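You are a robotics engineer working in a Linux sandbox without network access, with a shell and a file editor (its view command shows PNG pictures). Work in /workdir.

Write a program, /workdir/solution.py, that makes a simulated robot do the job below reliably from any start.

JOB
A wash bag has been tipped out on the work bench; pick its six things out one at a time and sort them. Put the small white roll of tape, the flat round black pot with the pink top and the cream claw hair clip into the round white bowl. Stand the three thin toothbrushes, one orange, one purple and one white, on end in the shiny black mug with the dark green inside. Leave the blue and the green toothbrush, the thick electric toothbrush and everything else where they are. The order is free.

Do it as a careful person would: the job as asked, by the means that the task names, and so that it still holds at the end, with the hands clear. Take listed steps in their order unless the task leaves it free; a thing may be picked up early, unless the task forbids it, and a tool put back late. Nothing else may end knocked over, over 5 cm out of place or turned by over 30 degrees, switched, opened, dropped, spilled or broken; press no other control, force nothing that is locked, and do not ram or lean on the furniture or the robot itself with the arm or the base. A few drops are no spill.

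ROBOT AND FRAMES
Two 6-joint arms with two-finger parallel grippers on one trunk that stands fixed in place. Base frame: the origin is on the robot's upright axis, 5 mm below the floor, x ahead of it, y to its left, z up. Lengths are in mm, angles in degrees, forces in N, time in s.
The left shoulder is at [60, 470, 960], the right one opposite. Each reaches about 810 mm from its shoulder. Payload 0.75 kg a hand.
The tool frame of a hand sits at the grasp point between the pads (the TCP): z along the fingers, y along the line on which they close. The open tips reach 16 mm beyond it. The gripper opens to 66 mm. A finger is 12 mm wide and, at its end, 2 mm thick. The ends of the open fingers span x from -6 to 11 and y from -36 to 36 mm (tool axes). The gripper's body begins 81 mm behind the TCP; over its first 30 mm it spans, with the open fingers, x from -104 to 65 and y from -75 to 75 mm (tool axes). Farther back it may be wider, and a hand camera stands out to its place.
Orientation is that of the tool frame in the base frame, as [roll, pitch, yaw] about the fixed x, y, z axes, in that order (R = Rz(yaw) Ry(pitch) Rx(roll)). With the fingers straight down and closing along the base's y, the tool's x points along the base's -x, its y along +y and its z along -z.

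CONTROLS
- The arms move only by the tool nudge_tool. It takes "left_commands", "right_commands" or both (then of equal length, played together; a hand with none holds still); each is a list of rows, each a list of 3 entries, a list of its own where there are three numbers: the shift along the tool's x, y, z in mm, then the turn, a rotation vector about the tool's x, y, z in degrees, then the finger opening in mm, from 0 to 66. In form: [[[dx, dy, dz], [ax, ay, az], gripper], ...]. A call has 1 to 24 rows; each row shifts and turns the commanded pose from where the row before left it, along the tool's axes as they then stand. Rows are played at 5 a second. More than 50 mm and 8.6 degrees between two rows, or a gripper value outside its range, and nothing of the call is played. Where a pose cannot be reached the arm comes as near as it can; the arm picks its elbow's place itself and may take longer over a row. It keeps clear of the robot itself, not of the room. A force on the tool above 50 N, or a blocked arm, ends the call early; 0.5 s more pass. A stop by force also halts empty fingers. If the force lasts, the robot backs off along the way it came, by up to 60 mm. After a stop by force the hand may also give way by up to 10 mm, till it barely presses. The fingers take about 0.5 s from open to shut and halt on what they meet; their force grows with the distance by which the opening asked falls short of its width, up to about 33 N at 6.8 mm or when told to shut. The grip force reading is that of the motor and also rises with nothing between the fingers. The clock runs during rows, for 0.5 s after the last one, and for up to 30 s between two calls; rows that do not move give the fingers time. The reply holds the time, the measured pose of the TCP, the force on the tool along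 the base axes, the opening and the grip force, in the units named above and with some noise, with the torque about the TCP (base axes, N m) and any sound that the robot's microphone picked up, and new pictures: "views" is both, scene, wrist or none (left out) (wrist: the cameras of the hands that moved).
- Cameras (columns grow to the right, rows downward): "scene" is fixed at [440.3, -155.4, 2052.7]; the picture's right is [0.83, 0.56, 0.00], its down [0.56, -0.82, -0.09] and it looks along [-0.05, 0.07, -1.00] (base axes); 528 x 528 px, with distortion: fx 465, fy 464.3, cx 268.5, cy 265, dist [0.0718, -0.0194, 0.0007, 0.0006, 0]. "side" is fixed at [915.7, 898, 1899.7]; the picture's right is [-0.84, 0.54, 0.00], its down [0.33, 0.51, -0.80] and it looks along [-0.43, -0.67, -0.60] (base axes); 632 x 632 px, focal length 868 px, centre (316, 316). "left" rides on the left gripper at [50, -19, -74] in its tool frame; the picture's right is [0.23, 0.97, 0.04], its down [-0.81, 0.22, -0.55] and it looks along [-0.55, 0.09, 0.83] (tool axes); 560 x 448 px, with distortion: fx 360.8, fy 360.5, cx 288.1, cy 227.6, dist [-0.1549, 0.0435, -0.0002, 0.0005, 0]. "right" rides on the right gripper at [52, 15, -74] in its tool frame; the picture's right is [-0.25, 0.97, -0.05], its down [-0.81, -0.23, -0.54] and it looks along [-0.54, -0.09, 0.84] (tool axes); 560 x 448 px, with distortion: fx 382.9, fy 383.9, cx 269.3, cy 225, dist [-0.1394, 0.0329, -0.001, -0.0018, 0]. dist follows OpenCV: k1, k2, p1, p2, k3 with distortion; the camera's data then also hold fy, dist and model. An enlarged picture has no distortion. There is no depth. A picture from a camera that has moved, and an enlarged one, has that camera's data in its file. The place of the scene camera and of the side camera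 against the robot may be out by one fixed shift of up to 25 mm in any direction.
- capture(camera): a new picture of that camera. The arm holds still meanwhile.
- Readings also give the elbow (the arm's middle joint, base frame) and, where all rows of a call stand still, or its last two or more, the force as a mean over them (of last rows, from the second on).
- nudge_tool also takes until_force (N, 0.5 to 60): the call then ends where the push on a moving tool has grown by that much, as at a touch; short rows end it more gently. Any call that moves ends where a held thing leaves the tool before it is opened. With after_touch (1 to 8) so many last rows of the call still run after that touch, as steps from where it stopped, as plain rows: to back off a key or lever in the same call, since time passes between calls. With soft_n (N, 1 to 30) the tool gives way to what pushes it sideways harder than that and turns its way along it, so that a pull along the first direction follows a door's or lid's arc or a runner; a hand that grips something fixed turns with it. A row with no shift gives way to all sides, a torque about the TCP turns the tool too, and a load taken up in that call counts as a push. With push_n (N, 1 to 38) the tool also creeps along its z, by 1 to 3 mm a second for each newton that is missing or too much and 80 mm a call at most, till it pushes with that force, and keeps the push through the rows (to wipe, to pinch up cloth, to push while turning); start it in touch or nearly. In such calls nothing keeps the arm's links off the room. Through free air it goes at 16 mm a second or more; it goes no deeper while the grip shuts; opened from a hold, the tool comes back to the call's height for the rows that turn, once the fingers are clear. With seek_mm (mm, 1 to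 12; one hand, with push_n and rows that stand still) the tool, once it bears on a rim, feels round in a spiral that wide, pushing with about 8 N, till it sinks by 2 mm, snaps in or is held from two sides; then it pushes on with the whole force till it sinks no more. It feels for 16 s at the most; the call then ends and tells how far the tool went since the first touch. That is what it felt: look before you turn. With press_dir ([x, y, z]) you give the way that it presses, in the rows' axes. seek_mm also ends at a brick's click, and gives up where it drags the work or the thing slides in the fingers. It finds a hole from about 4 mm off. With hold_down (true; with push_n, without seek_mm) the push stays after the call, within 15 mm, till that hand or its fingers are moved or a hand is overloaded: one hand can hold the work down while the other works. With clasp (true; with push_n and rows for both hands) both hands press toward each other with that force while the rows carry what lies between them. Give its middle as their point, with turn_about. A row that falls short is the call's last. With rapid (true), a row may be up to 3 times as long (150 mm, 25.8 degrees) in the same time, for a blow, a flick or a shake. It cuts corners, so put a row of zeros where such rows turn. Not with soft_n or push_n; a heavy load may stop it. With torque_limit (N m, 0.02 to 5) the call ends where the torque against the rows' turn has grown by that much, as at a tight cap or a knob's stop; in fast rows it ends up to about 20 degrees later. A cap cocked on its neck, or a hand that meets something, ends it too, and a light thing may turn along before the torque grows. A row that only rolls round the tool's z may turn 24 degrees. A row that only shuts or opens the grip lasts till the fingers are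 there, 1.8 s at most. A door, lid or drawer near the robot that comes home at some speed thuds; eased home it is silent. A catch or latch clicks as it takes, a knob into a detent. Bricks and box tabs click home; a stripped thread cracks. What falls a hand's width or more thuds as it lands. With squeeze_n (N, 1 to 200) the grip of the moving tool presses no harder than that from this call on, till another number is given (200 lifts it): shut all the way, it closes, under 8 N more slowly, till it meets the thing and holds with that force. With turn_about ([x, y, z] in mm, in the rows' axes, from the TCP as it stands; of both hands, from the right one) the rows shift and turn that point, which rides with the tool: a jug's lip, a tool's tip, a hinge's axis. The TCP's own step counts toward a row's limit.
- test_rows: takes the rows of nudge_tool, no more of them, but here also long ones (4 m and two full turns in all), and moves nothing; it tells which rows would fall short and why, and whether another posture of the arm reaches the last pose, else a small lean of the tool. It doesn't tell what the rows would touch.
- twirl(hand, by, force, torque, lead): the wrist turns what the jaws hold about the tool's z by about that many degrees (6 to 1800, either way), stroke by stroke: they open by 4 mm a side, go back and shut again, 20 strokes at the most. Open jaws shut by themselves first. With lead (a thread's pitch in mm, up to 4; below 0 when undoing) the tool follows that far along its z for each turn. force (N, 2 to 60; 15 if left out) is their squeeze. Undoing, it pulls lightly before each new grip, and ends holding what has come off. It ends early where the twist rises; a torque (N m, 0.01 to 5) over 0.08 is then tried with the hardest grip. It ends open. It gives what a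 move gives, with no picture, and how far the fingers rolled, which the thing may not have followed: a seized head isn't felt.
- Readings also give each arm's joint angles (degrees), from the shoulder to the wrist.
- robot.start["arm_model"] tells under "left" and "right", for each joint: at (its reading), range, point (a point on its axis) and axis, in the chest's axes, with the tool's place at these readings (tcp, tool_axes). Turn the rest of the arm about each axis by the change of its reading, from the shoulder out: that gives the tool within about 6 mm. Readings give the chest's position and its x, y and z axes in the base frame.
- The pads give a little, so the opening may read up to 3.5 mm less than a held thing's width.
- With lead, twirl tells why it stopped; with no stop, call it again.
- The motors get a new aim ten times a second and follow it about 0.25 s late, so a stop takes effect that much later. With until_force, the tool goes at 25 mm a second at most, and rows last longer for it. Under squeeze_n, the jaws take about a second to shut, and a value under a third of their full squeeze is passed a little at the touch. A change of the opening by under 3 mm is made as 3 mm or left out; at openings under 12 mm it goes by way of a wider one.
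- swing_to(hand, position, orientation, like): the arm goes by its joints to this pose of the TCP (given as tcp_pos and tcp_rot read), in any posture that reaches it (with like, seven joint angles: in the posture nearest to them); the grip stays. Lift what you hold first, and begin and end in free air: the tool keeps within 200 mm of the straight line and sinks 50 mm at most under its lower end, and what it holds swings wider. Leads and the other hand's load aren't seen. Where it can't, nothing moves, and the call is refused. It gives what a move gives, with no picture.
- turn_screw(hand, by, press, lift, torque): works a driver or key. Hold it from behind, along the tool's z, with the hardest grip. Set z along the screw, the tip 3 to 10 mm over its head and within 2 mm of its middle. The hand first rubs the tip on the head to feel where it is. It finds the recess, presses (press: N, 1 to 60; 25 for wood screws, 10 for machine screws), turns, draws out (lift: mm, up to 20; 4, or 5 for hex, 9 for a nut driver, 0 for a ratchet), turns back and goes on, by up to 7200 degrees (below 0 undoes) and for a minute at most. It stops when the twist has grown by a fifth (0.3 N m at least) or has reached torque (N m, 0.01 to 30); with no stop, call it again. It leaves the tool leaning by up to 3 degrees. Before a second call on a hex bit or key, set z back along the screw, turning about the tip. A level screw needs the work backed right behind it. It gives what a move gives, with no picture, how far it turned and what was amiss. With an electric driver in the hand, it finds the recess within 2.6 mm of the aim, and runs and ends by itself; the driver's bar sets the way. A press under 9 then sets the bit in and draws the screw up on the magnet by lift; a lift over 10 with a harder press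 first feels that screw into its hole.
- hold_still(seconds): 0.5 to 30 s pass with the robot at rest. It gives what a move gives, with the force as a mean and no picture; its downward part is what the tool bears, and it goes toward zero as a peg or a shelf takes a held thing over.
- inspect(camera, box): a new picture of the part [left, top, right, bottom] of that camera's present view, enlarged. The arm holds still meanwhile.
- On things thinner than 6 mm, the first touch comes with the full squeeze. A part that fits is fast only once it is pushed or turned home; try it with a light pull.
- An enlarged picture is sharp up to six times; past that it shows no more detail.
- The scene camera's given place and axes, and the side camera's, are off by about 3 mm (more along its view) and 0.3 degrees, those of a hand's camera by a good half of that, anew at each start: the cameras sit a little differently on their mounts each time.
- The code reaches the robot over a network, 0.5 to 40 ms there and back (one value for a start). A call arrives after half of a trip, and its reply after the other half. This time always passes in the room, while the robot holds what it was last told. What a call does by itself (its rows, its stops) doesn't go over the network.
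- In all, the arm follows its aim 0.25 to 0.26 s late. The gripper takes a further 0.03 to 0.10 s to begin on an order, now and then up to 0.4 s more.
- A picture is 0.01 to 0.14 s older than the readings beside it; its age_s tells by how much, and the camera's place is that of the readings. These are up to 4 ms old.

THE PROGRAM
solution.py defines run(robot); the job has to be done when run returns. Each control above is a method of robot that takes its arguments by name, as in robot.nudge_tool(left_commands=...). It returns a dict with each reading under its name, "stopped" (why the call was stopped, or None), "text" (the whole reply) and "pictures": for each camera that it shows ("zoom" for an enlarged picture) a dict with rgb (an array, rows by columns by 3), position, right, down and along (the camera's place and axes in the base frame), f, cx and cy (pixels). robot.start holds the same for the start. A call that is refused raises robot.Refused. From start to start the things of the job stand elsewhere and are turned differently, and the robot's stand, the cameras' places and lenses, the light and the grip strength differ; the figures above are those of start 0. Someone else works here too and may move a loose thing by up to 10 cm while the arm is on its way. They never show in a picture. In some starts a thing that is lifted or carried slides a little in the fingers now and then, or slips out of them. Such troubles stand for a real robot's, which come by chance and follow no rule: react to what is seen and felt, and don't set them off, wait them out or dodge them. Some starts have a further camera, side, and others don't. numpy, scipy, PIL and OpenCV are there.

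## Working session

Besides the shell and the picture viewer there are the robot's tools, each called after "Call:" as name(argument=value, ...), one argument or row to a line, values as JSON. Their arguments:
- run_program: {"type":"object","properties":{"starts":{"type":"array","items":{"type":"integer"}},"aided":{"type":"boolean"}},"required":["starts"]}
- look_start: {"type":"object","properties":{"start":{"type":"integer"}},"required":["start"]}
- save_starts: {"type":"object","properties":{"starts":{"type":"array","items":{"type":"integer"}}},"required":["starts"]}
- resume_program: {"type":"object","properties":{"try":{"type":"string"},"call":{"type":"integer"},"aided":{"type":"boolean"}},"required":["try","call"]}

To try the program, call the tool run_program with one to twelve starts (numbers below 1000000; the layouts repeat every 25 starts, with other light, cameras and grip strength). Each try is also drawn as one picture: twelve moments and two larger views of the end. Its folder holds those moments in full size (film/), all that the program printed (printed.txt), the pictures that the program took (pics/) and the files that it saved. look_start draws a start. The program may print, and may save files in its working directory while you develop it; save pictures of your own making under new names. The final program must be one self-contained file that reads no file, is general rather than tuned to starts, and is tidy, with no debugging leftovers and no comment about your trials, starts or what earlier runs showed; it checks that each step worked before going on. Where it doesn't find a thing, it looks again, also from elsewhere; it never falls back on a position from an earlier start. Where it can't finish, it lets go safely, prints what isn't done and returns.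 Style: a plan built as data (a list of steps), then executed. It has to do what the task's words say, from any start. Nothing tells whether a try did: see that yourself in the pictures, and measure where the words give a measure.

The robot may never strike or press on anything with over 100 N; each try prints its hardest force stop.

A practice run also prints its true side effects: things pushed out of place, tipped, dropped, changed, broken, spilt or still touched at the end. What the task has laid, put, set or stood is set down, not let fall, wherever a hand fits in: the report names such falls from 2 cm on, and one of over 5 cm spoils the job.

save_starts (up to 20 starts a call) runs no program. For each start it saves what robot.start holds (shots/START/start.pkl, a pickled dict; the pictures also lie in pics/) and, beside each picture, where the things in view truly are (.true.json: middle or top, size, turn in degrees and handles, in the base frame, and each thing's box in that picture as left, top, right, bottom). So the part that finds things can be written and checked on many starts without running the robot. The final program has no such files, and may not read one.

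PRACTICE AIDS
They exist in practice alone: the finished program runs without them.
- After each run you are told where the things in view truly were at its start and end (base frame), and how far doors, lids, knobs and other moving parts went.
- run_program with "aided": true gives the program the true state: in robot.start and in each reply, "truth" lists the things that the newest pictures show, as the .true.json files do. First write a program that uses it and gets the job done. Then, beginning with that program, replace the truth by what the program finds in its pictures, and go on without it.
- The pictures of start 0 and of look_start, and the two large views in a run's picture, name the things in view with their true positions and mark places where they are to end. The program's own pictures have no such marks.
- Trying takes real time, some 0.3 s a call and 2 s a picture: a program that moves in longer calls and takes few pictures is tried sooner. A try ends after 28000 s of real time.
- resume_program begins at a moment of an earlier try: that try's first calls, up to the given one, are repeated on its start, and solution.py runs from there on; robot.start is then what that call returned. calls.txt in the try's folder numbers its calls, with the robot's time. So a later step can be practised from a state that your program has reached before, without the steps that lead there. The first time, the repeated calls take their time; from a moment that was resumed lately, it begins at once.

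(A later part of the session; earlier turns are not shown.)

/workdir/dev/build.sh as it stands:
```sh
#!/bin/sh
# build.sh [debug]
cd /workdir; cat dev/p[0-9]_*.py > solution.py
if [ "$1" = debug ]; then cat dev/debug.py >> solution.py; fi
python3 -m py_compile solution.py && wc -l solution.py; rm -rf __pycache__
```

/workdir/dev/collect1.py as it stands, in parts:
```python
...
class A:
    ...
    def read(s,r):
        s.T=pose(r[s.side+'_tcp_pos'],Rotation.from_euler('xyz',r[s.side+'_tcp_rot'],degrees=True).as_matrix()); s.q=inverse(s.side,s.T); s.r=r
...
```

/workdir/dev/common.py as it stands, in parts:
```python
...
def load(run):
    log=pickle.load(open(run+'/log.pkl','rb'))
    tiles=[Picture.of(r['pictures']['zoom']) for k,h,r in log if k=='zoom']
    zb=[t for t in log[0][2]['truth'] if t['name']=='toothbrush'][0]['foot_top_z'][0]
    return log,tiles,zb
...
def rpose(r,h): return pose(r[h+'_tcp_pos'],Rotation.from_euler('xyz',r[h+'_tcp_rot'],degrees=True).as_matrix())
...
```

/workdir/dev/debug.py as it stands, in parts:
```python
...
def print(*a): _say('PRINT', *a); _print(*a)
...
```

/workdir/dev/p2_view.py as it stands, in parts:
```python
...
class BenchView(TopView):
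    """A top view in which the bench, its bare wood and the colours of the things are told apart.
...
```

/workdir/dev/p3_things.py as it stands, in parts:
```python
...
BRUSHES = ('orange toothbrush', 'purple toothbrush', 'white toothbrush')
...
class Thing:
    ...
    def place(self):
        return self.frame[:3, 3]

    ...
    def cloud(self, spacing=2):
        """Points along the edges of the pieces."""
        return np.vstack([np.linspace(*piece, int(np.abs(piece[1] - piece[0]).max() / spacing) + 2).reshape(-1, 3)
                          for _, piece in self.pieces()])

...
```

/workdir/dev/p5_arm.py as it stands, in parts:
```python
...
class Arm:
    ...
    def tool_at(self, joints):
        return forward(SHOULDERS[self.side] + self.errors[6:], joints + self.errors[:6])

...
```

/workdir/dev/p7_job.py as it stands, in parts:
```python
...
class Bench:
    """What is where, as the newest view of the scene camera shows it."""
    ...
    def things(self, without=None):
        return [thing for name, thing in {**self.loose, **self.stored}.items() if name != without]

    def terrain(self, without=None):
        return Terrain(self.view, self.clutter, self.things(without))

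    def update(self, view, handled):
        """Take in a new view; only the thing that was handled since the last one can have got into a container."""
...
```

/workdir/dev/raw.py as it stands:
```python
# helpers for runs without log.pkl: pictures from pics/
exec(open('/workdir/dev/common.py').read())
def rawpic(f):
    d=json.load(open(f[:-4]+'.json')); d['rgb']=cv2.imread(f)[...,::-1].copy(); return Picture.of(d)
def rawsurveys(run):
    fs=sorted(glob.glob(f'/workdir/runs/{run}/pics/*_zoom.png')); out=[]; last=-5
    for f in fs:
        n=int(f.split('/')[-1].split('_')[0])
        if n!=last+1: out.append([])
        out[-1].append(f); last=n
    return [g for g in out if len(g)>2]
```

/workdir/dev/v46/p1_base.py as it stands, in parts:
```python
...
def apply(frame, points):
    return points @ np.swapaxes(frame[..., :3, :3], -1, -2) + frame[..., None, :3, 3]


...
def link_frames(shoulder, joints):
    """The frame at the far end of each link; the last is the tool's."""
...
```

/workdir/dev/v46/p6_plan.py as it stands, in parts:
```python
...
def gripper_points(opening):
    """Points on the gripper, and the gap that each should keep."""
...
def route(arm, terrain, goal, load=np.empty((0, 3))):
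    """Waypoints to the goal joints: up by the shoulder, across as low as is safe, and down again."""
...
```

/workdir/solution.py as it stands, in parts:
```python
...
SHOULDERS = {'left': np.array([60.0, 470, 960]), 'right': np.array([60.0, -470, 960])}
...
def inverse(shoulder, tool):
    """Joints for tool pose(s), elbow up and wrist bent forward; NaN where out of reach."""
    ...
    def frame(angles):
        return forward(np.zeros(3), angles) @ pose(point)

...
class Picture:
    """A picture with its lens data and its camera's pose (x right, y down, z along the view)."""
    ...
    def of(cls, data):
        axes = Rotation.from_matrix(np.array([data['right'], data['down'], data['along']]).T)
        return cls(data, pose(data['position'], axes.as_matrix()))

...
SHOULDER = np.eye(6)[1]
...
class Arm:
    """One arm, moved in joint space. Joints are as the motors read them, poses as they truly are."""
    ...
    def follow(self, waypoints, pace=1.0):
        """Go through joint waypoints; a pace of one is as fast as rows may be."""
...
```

```bash
cd /workdir && cat > /tmp/q.py <<'E'
exec(open('/workdir/dev/raw.py').read())
p=rawpic('/workdir/runs/039_start721/pics/226_right.png')
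st=pickle.load(open('/workdir/shots/21/start.pkl','rb')); m=np.linalg.inv(rpose(st,'right'))@Picture.of(st['pictures']['right']).frame
print(inverse(SHOULDERS['right'],p.frame@np.linalg.inv(m)).round().tolist())
E
Q=$(python /tmp/q.py); echo $Q; sh dev/build.sh >/dev/null && cat >> solution.py <<E


def run(robot):
    arm = Arm(robot, 'right'); arm.grip = arm.opening
    q = np.array($Q)
    for w in [*np.linspace(arm.joints - 10 * SHOULDER, q - 35 * SHOULDER, 7), q - 20 * SHOULDER, q - 10 * SHOULDER, q]:
        arm.follow([w])
        c = robot.capture(camera='scene')
        print([(t['centre'], [v for k, v in t.items() if 'turn' in k or 'yaw' in k]) for t in c['truth'] if t['name'] == 'tooth mug'], arm.reading[:3, 3].round())
E
```

```text
[35.0, 42.0, 51.0, 26.0, 68.0, 118.0]
```

Call:
resume_program(
  try="039_start721",
  call=194,
  aided=true,
)

```text
start 721: the program ran to its end; ended at 302 s after 20 calls; force stops 0; side effects: none; picture: runs/042_start721/film.png
truly, at the start (base frame, mm): tape roll middle [465.0, -34.0, 912.0], turned 92.0 degrees; washing bowl middle [383.0, 155.0, 927.0], turned -82.0 degrees; gel pot middle [333.0, -34.0, 904.0], turned 19.0 degrees; hair clip middle [366.0, -210.0, 915.0], turned 146.0 degrees; toothbrush middle [513.0, -64.0, 902.0], turned 88.0 degrees; tooth mug middle [521.0, -298.0, 946.0], turned 80.0 degrees; toothbrush middle [479.0, -52.0, 902.0], turned 88.0 degrees; toothbrush middle [443.0, -66.0, 902.0], turned 94.0 degrees; fifth hair clip jaw middle [377.0, -199.0, 915.0], turned to -0.0 degrees (shut 0.0, open 45.0); cleaning cloth middle [403.0, 538.0, 897.0], its own corners [[502.0, 474.0, 897.0], [469.0, 632.0, 897.0], [310.0, 602.0, 897.0], [343.0, 443.0, 898.0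]], 100% lying open; folded glasses middle [443.0, 723.0, 915.0], turned -98.0 degrees; comb middle [575.0, 339.0, 896.0], turned -116.0 degrees; water jug middle [653.0, 559.0, 957.0], turned 85.0 degrees; scarf ring middle [596.0, 671.0, 902.0], turned 92.0 degrees; saline bottle cap middle [690.0, -240.0, 1003.0], turned -56.0 degrees; battery drawer middle [473.0, 572.0, 757.0], slid to 0.0 (shut 0.0, open 340.0)
truly, at the end (base frame, mm): tape roll middle [360.0, 153.0, 907.0], turned -62.0 degrees; washing bowl middle [381.0, 155.0, 927.0], turned -82.0 degrees; gel pot middle [354.0, 153.0, 925.0], turned -115.0 degrees; hair clip middle [406.0, 161.0, 924.0], turned 94.0 degrees; toothbrush middle [513.0, -64.0, 902.0], turned 88.0 degrees; tooth mug middle [520.0, -297.0, 946.0], turned 81.0 degrees; toothbrush middle [503.0, -285.0, 979.0], turned 125.0 degrees; toothbrush middle [515.0, -277.0, 979.0], turned 126.0 degrees; battery tester slider middle [632.0, -48.0, 924.0], slid to -0.0 (shut 0.0, open 14.0); battery tester middle [642.0, -9.0, 909.0], turned -132.0 degrees; rechargeable battery middle [600.0, 114.0, 905.0], turned -63.0 degrees; rechargeable battery middle [627.0, 128.0, 905.0], turned -63.0 degrees; battery tray middle [640.0, 135.0, 902.0], turned -63.0 degrees; dental drawer middle [487.0, 80.0, 757.0], slid to 0.0 (shut 0.0, open 340.0); fifth hair clip jaw middle [403.0, 158.0, 909.0], turned to -0.0 degrees (shut 0.0, open 45.0); rechargeable battery middle [654.0, 142.0, 905.0], turned -63.0 degrees
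truly, parts that move: fifth hair clip jaw turns from 0 (shut) to 45 (open) degrees: -0 at the start, -0 to -0 on the way, -0 at the end; battery drawer slides from 0 (shut) to 340 (open) mm: 0 at the start, 0 to 0 on the way, 0 at the end; second monday morning lid turns from 0 (shut) to 115 (open) degrees: -0 at the start, -0 to -0 on the way, -0 at the end; second tuesday morning lid turns from 0 (shut) to 115 (open) degrees: -0 at the start, -0 to -0 on the way, -0 at the end; second wednesday morning lid turns from 0 (shut) to 115 (open) degrees: -0 at the start, -0 to -0 on the way, -0 at the end; second thursday morning lid turns from 0 (shut) to 115 (open) degrees: -0 at the start, -0 to -0 on the way, -0 at the end; pill crusher lever turns from -75 (shut) to 0 (open) degrees: -75 at the start, -75 to -75 on the way, -75 at the end; battery tester slider slides from 0 (shut) to 14 (open) mm: -0 at the start, -0 to -0 on the way, -0 at the end
[([520.0, -297.0, 946.0], [81.0])] [ 219. -544. 1187.]
[([520.0, -297.0, 946.0], [81.0])] [ 282. -517. 1212.]
[([520.0, -297.0, 946.0], [81.0])] [ 345. -467. 1232.]
[([520.0, -297.0, 946.0], [81.0])] [ 396. -401. 1251.]
[([520.0, -297.0, 946.0], [81.0])] [ 428. -318. 1270.]
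[([520.0, -297.0, 946.0], [81.0])] [ 436. -222. 1286.]
[([520.0, -297.0, 946.0], [81.0])] [ 421. -118. 1302.]
[([520.0, -297.0, 946.0], [81.0])] [ 482.  -76. 1163.]
[([520.0, -297.0, 946.0], [81.0])] [ 505.  -62. 1062.]
[([520.0, -297.0, 946.0], [81.0])] [512. -57. 954.]
```

```bash
cd /workdir; cat > dev/t65.py <<'E'
exec(open('/workdir/dev/raw.py').read())
run='039_start721'; G=rawsurveys(run); lv=897
V=lambda g,b=None: BenchView([rawpic(f) for f in g],lv,b)
B=Bench(V(G[0]))
for g,h in zip(G[1:7],['tape','pot','clip',BRUSHES[0],BRUSHES[1],BRUSHES[1]]): B.update(V(g,B.view.bench),h)
for t in B.things(): print(t.name,t.name in B.stored,t.place.round(),'top',t.cloud()[t.cloud()[:,2].argmax()].round())
class R: start=pickle.load(open('/workdir/shots/21/start.pkl','rb'))
arm=Arm(R,'right'); arm.aim=arm.parked; arm.grip=arm.opening=25
T=B.terrain(); w=route(arm,T,np.array([35.,41.4,51,26,68,118])); print(np.array(w))
pts=gripper_points(25)[0]; obs=np.vstack([t.cloud() for t in B.things() if t.name in('mug',)+BRUSHES[:2]])
from scipy.spatial import cKDTree
K=cKDTree(obs)
for q in np.vstack([np.linspace(w[0],w[1],15),np.linspace(w[1],w[2],3)]):
    P=apply(arm.tool_at(q),pts); L=link_frames(SHOULDERS['right'],q)
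    print(arm.tool_at(q)[:3,3].round(),'gap %.0f'%K.query(P)[0].min(),'forearm %.0f'%K.query(np.linspace(L[1][:3,3],L[2][:3,3],20))[0].min())
E
OMP_NUM_THREADS=1 python dev/t65.py
```

```text
bowl False [378. 159. 897.] top [458. 174. 964.]
mug False [ 522. -301.  897.] top [ 563. -323.  998.]
white toothbrush False [514. -62. 897.] top [521.   3. 912.]
tape True [378. 159. 901.] top [399. 159. 918.]
pot True [378. 159. 918.] top [378. 159. 937.]
clip True [378. 159. 937.] top [393. 148. 981.]
orange toothbrush True [ 501. -272.  982.] top [ 477. -253. 1072.]
purple toothbrush True [ 501. -272.  981.] top [ 477. -253. 1071.]
[[-25.  -27.   97.    0.  108.    0. ]
 [ 35.   25.4  51.   26.   68.  118. ]
 [ 35.   41.4  51.   26.   68.  118. ]]
[ 246. -557. 1157.] gap 333 forearm 469
[ 281. -547. 1160.] gap 319 forearm 455
[ 316. -532. 1163.] gap 290 forearm 439
[ 349. -513. 1164.] gap 260 forearm 421
[ 381. -488. 1165.] gap 230 forearm 402
[ 410. -460. 1165.] gap 202 forearm 381
[ 437. -427. 1165.] gap 171 forearm 359
[ 460. -390. 1163.] gap 138 forearm 336
[ 479. -350. 1161.] gap 109 forearm 313
[ 494. -307. 1158.] gap 79 forearm 290
[ 504. -261. 1154.] gap 66 forearm 268
[ 509. -214. 1150.] gap 73 forearm 247
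[ 509. -165. 1145.] gap 87 forearm 229
[ 504. -116. 1139.] gap 73 forearm 215
[ 493.  -67. 1132.] gap 66 forearm 205
[ 493.  -67. 1132.] gap 66 forearm 205
[ 508.  -57. 1049.] gap 31 forearm 144
[514. -53. 964.] gap 43 forearm 87
```

```bash
cd /workdir && cat > /tmp/q.py <<'E'
exec(open('/workdir/dev/raw.py').read())
r='/workdir/runs/039_start721/'
fs=sorted(glob.glob(r+'pics/*_scene.png')); print([f[-13:] for f in fs])
ims=[cv2.imread(f) for f in (fs[0],r+'pics/225_scene.png',fs[-1])]
cv2.imwrite('/tmp/c.png',np.hstack([cv2.resize(i[110:290,140:300],None,fx=3,fy=3,interpolation=cv2.INTER_CUBIC) for i in ims]))
E
python /tmp/q.py
```

```text
['000_scene.png', '036_scene.png', '072_scene.png', '107_scene.png', '138_scene.png', '170_scene.png', '195_scene.png', '225_scene.png', '251_scene.png']
```

View /tmp/c.png

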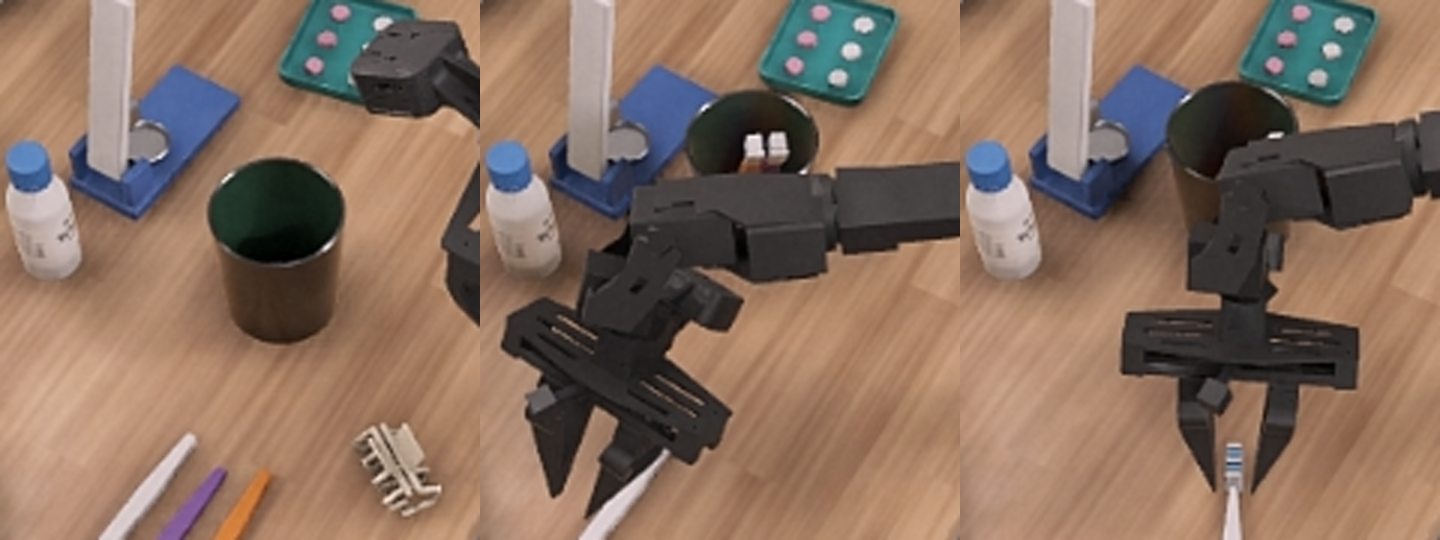

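```bash
cd /workdir && cat dev/build.sh && sh dev/build.sh && wc -l solution.py dev/p*.py && awk 'length>120' solution.py | wc -l
```

```text
#!/bin/sh
# build.sh [debug]
cd /workdir; cat dev/p[0-9]_*.py > solution.py
if [ "$1" = debug ]; then cat dev/debug.py >> solution.py; fi
python3 -m py_compile solution.py && wc -l solution.py; rm -rf __pycache__
1566 solution.py
  1566 solution.py
   189 dev/p1_base.py
   146 dev/p2_view.py
   330 dev/p3_things.py
   145 dev/p4_calib.py
   140 dev/p5_arm.py
   228 dev/p6_plan.py
   388 dev/p7_job.py
    12 dev/pics.py
     4 dev/probe.py
  3148 total
0
```

```bash
cd /workdir && cat dev/p1_base.py dev/p5_arm.py
```

```text
"""Sorts the things of a wash bag: tape, pot and hair clip into the bowl, three toothbrushes into the mug.

The scene camera finds the things by their colours and outlines. Each hand finds its own true place by
matching the bench's wood grain, and checks a thing or a container from close by before it goes down.
A thing that no arm can bring straight to its container is first laid on free wood within reach.
A step of the PLAN counts as done once a fresh view shows its thing in the container.
"""
from dataclasses import astuple, dataclass, replace
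from functools import cached_property

import cv2
import numpy as np
from scipy.ndimage import binary_fill_holes, map_coordinates, maximum
from scipy.optimize import least_squares, minimize
from scipy.spatial.transform import Rotation

# ------------------------------------------------------------------ geometry
# Poses are 4x4 matrices in mm; most helpers also take stacks of them.

X, Y, Z = np.eye(3)


def pose(position=(0, 0, 0), rotation=np.eye(3)):
    position, rotation = np.asarray(position, float), np.asarray(rotation, float)
    out = np.zeros(np.broadcast_shapes(position.shape[:-1], rotation.shape[:-2]) + (4, 4))
    out[..., :3, :3], out[..., :3, 3], out[..., 3, 3] = rotation, position, 1
    return out


def turn(axis, degrees):
    """Pure rotation(s) about a unit axis."""
    angle, cross = np.radians(degrees)[..., None, None], np.cross(np.eye(3), axis)
    return pose(rotation=np.eye(3) + np.sin(angle) * cross + (1 - np.cos(angle)) * (cross @ cross))


def apply(frame, points):
    return points @ np.swapaxes(frame[..., :3, :3], -1, -2) + frame[..., None, :3, 3]


def difference(new, old):
    """Shift (mm) and rotation vector (rad) from one pose to another, in base axes."""
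    rotation = Rotation.from_matrix(new[..., :3, :3] @ np.swapaxes(old[..., :3, :3], -1, -2))
    return np.concatenate([new[..., :3, 3] - old[..., :3, 3], rotation.as_rotvec()], axis=-1)


def displaced(frame, change):
    return pose(frame[:3, 3] + change[:3], Rotation.from_rotvec(change[3:]).as_matrix() @ frame[:3, :3])


def combinations(*values):
    """Every combination of the given values, as one flat array per argument."""
    return [grid.ravel() for grid in np.meshgrid(*values, indexing='ij')]


def ramp(value, zero, one):
    return np.clip((value - zero) / (one - zero), 0, 1)


def climb(score, steps):
    """The offsets near zero at which a score is highest, searched with the given first steps."""
    simplex = np.vstack([np.zeros(len(steps)), np.eye(len(steps))])
    options = {'initial_simplex': simplex, 'xatol': 0.05, 'fatol': np.inf, 'maxfev': 300}
    return minimize(lambda x: -score(x * steps), simplex[0], method='Nelder-Mead', options=options).x * steps


def circle(radius, z=0.0, count=48):
    angle = np.linspace(0, 2 * np.pi, count, endpoint=False)
    return np.c_[radius * np.cos(angle), radius * np.sin(angle), np.full(count, z)]


# ---------------------------------------------------------------- kinematics
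# Joints (degrees): waist, shoulder, elbow, forearm roll, wrist pitch, wrist roll.

SHOULDERS = {'left': np.array([60.0, 470, 960]), 'right': np.array([60.0, -470, 960])}
UPPER_ARM, FOREARM, HAND, UPPER_ARM_BEND = 305.85, 300.0, 199.7, 11.23
PAD = np.array([2.4, 0, 12])  # where the fingertips pinch, in the tool frame
JOINT_AXES = (Z, Y, Y, Z, Y, Z)
LINK_LENGTHS = (0, UPPER_ARM, FOREARM, 0, HAND, 0)
JOINT_LOW = np.array([-100, -60, 38, -120, 15, -168])
JOINT_HIGH = np.array([100, 66, 160, 120, 118, 168])


def link_frames(shoulder, joints):
    """The frame at the far end of each link; the last is the tool's."""
    angles = np.asarray(joints, float) + [0, UPPER_ARM_BEND, -UPPER_ARM_BEND, 0, 0, 0]
    frames = [pose(shoulder)]
    for i, (axis, length) in enumerate(zip(JOINT_AXES, LINK_LENGTHS)):
        frames.append(frames[-1] @ turn(axis, angles[..., i]) @ pose(length * Z))
    return frames[1:]


def forward(shoulder, joints):
    return link_frames(shoulder, joints)[-1]


def inverse(shoulder, tool):
    """Joints for tool pose(s), elbow up and wrist bent forward; NaN where out of reach."""
    wrist = tool[..., :3, 3] - HAND * tool[..., :3, 2] - shoulder
    span = np.linalg.norm(wrist, axis=-1)
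    with np.errstate(invalid='ignore'):
        rise = np.arccos((UPPER_ARM ** 2 + span ** 2 - FOREARM ** 2) / (2 * UPPER_ARM * span))
        fold = np.arccos((span ** 2 - UPPER_ARM ** 2 - FOREARM ** 2) / (2 * UPPER_ARM * FOREARM))
    waist = np.degrees(np.arctan2(wrist[..., 1], wrist[..., 0]))
    lean = np.degrees(np.arctan2(np.hypot(wrist[..., 0], wrist[..., 1]), wrist[..., 2]) - rise)
    forearm = turn(Z, waist) @ turn(Y, np.nan_to_num(lean + np.degrees(fold)))
    rest = np.swapaxes(forearm, -1, -2) @ tool
    return np.stack([waist, lean - UPPER_ARM_BEND, np.degrees(fold) + UPPER_ARM_BEND,
                     np.degrees(np.arctan2(rest[..., 1, 2], rest[..., 0, 2])),
                     np.degrees(np.arccos(np.clip(rest[..., 2, 2], -1, 1))),
                     np.degrees(np.arctan2(rest[..., 2, 1], -rest[..., 2, 0]))], axis=-1)


def shifted(joints, shift, point=PAD):
    """Joints that shift a point of the tool frame.

    The elbow sticks and would make the shoulder reverse, so it stays nearly still and the tool is
    allowed to nod a little instead.
    """
    def frame(angles):
        return forward(np.zeros(3), angles) @ pose(point)

    target = pose(shift) @ frame(joints)
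    weights = np.array([1, 1, 1, 5, 5, 5])
    reluctance = np.diag([0.003, 0.003, 0.5, 0.003, 0.003, 0.003])
    result = np.array(joints, float)
    for _ in range(5):
        slope = 100 * difference(frame(result + np.eye(6) / 100), frame(result)) * weights
        miss = np.r_[difference(target, frame(result)) * weights, reluctance @ (joints - result)]
        result += np.linalg.lstsq(np.vstack([slope.T, reluctance]), miss, rcond=None)[0]
    return result


# ------------------------------------------------------------------- cameras

WORK_AREA = ((190, -660), (790, 540))
EDGE_RANGE = (200, 420)
LEVEL_RANGE = (800, 940)


@dataclass
class Picture:
    """A picture with its lens data and its camera's pose (x right, y down, z along the view)."""
    data: dict
    frame: np.ndarray
    hidden: np.ndarray = None

    @classmethod
    def of(cls, data):
        axes = Rotation.from_matrix(np.array([data['right'], data['down'], data['along']]).T)
        return cls(data, pose(data['position'], axes.as_matrix()))

    @property
    def eye(self):
        return self.frame[:3, 3]

    @property
    def logs(self):
        return np.log(self.data['rgb'] + 8.0)

    @property
    def seen(self):
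        return self.hidden == 0

    def project(self, points):
        local = (points - self.eye).astype(np.float32) @ self.frame[:3, :3].astype(np.float32)
        depth = np.maximum(local[..., 2], 1)
        x, y = local[..., 0] / depth, local[..., 1] / depth
        r2 = np.minimum(x * x + y * y, 1.8)
        if self.data.get('dist') is not None:
            k1, k2, p1, p2, k3 = map(float, self.data['dist'])
            gain = 1 + r2 * (k1 + r2 * (k2 + r2 * k3))
            x, y = (x * gain + 2 * p1 * x * y + p2 * (r2 + 2 * x * x),
                    y * gain + 2 * p2 * x * y + p1 * (r2 + 2 * y * y))
        pixels = np.stack([self.data['cx'] - 0.5 + self.data['f'] * x,
                           self.data['cy'] - 0.5 + self.data.get('fy', self.data['f']) * y], axis=-1)
        return pixels.astype(np.float32)

    def cells(self, points):
        """Fractional row and column at which points in space appear."""
        return self.project(points)[..., ::-1]

    def colours_at(self, points):
        """Colours at a 2-D array of points, and which of the points are in view."""
        pixels, rgb = self.project(points), self.data['rgb']
        column, row = pixels[..., 0], pixels[..., 1]
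        seen = (column >= 0) & (row >= 0) & (column <= rgb.shape[1] - 1) & (row <= rgb.shape[0] - 1)
        if self.hidden is not None:
            seen &= cv2.remap(self.hidden, pixels, None, cv2.INTER_NEAREST) == 0
        return cv2.remap(rgb, pixels, None, cv2.INTER_LINEAR, borderMode=cv2.BORDER_REPLICATE), seen


# ---------------------------------------------------------------------- arms

WIDE_OPEN = 66
EMPTY_GRIP = 2.5  # shut fingers that read less than this hold nothing
SHOULDER = np.eye(6)[1]
RESTING_LAG, LIFTING_LAG = 0.6, 2.8  # degrees by which the shoulder hangs under its aim
BORNE = 14  # friction alone doesn't keep a hand this far above its aim
MIRROR = {'left': np.array([-1, 1, 1, -1, 1, -1]), 'right': np.ones(6)}
PARKED = np.array([-25.0, -27, 97, 0, 108, 0])
LOOKOUTS = np.array([[42.0, 13, 52, 0, 103, 0], [30, -5, 75, 0, 106, 0], [38, 2, 72, 0, 80, 140],
                     [12, -10, 84, 25, 92, 110]])
# The x, y and z ranges of the rail, the two cameras and the motor housing, in the tool frame.
HAND_BOXES = [((-40, 15), (-75, 75), (-100, -76)), ((42, 65), (-30, 30), (-86, -62)),
              ((-112, -62), (-22, 22), (-123, -98)), ((-25, 25), (-25, 25), (-210, -190))]
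FOREARM_BOX = ((-30, 30), (-35, 35), (-FOREARM, 25))  # the same in the frame at the forearm's far end


class Trouble(Exception):
    """Something did not go as planned; the bench has to be looked at anew."""


class Arm:
    """One arm, moved in joint space. Joints are as the motors read them, poses as they truly are."""

    def __init__(self, robot, side):
        self.robot, self.side = robot, side
        self.parked, self.lookouts = PARKED * MIRROR[side], LOOKOUTS * MIRROR[side]
        self.errors, self.sightings, self.mount = np.zeros(9), [], None
        self.take_in(robot.start)
        self.aim, self.grip = self.joints, WIDE_OPEN

    def take_in(self, reply):
        rotation = Rotation.from_euler('xyz', reply[f'{self.side}_tcp_rot'], degrees=True)
        self.reading = pose(reply[f'{self.side}_tcp_pos'], rotation.as_matrix())
        self.joints = inverse(SHOULDERS[self.side], self.reading)
        self.opening, self.grip_force = reply[f'{self.side}_opening'], reply[f'{self.side}_gripper_force']

    def tool_at(self, joints):
        return forward(SHOULDERS[self.side] + self.errors[6:], joints + self.errors[:6])

    def joints_for(self, tool):
        return inverse(SHOULDERS[self.side] + self.errors[6:], tool) - self.errors[:6]

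    @property
    def tool(self):
        return self.tool_at(self.joints)

    def play(self, rows, **options):
        try:
            reply = self.robot.nudge_tool(**{f'{self.side}_commands': rows}, **options)
        except self.robot.Refused as refusal:
            raise Trouble(f'a move of the {self.side} arm was refused: {refusal}') from refusal
        self.take_in(reply)
        if reply['stopped'] or 'out of reach' in reply['text']:
            self.aim = self.joints
            raise Trouble(reply['stopped'] or f'the {self.side} arm fell short')
        return reply

    def still_rows(self, count):
        return [[[0, 0, 0], [0, 0, 0], float(self.grip)]] * count

    def follow(self, waypoints, pace=1.0):
        """Go through joint waypoints; a pace of one is as fast as rows may be."""
        path = [self.aim]
        for waypoint in waypoints:
            tools = forward(np.zeros(3), np.linspace(path[-1], waypoint, 21))
            rates = 20 * np.linalg.norm(difference(tools[1:], tools[:-1]).reshape(-1, 2, 3), axis=-1)
            path.extend(np.linspace(path[-1], waypoint, int(np.max(rates / (45, np.radians(8.3))) / pace) + 2)[1:])
        tools = forward(np.zeros(3), np.array(path))
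        steps = difference(np.linalg.inv(tools[:-1]) @ tools[1:], pose())
        rows = [[step[:3].tolist(), np.degrees(step[3:]).tolist(), float(self.grip)] for step in steps]
        for first in range(0, len(rows), 24):
            self.play(rows[first:first + 24])
            self.aim = path[min(first + 24, len(rows))]

    def miss(self, tool, point=PAD):
        """The shift that would bring a point of the hand to where a tool pose has it."""
        return (tool - self.tool)[:3] @ np.r_[point, 1]

    def creep(self, tool, above=0.0, tolerance=1.5, rounds=1, point=PAD):
        """Bring a point to where a tool pose has it, or above, against the joints' sag and friction.

        The tolerance holds along the line on which the fingers close; across it is twice as wide.
        """
        for _ in range(rounds):
            shift = self.miss(tool, point) + above * Z
            if np.linalg.norm(shift @ tool[:3, :3] / (2, 1, 2)) > tolerance:
                self.follow([shifted(self.aim, shift, point)], pace=0.35)

    def lower(self, tool, heights, point):
        """Go down through some heights to a tool pose, but no farther once something bears the hand."""
        for height, tolerance in [(height, 1.5) for height in heights] + [(0, 1.5), (0, 3.5)]:
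            if self.tool[2, 3] < self.tool_at(self.aim)[2, 3] + BORNE:
                self.creep(tool, height, tolerance, point=point)

    def relax(self):
        """Aim at where the hand is, so that it no longer presses on anything."""
        self.follow([self.joints - RESTING_LAG * SHOULDER])

    def lift(self, *shifts):
        """Make some shifts in a row. The shoulder takes the weight first, or the hand would dip."""
        path = [self.joints - LIFTING_LAG * SHOULDER]
        for shift in shifts:
            path.append(shifted(path[-1], shift))
        self.follow(path, pace=0.33)

    def set_grip(self, opening, **options):
        self.grip = min(opening, WIDE_OPEN)
        self.play(self.still_rows(2), **options)

    def snapshot(self):
        """A picture of the hand's camera, posed in the tool frame."""
        picture = Picture.of(self.play(self.still_rows(1), views='wrist')['pictures'][self.side])
        return replace(picture, frame=np.linalg.inv(self.reading) @ picture.frame)

    def posed(self, snapshot, joints):
        """A snapshot posed where it was taken, with the fingers masked out."""
        return masked(Picture(snapshot.data, self.tool_at(joints) @ self.mount), self.tool_at(joints),
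                      finger_pieces(self.opening))

    def masked_out(self, picture):
        """Another camera's picture with this hand and its forearm masked out."""
        rail, front, back, motor = (np.transpose(combinations(*box)) for box in HAND_BOXES)
        stem = motor + 110 * Z
        wrist = np.vstack([motor, stem]) * (1.5, 1.5, 1)
        links = link_frames(np.zeros(3), self.joints)
        forearm = apply(np.linalg.inv(links[-1]) @ links[3], np.transpose(combinations(*FOREARM_BOX)))
        pieces = [rail, np.vstack([front, stem]), np.vstack([back, stem]), wrist, forearm]
        return masked(picture, self.tool, finger_pieces(self.opening) + pieces)

    def sight(self, match, joints, leeway=np.inf):
        """Keep a grain match as a sighting of the tool, if it is good and near enough to what was expected."""
        tool = match[1] @ np.linalg.inv(self.mount)
        surprise = np.linalg.norm(difference(tool, self.tool_at(joints)) / SIGHTING_SPREAD)
        kept = match[0] > GOOD_MATCH and surprise < leeway
        if kept:
            self.sightings.append((joints, tool))
        return kept
```

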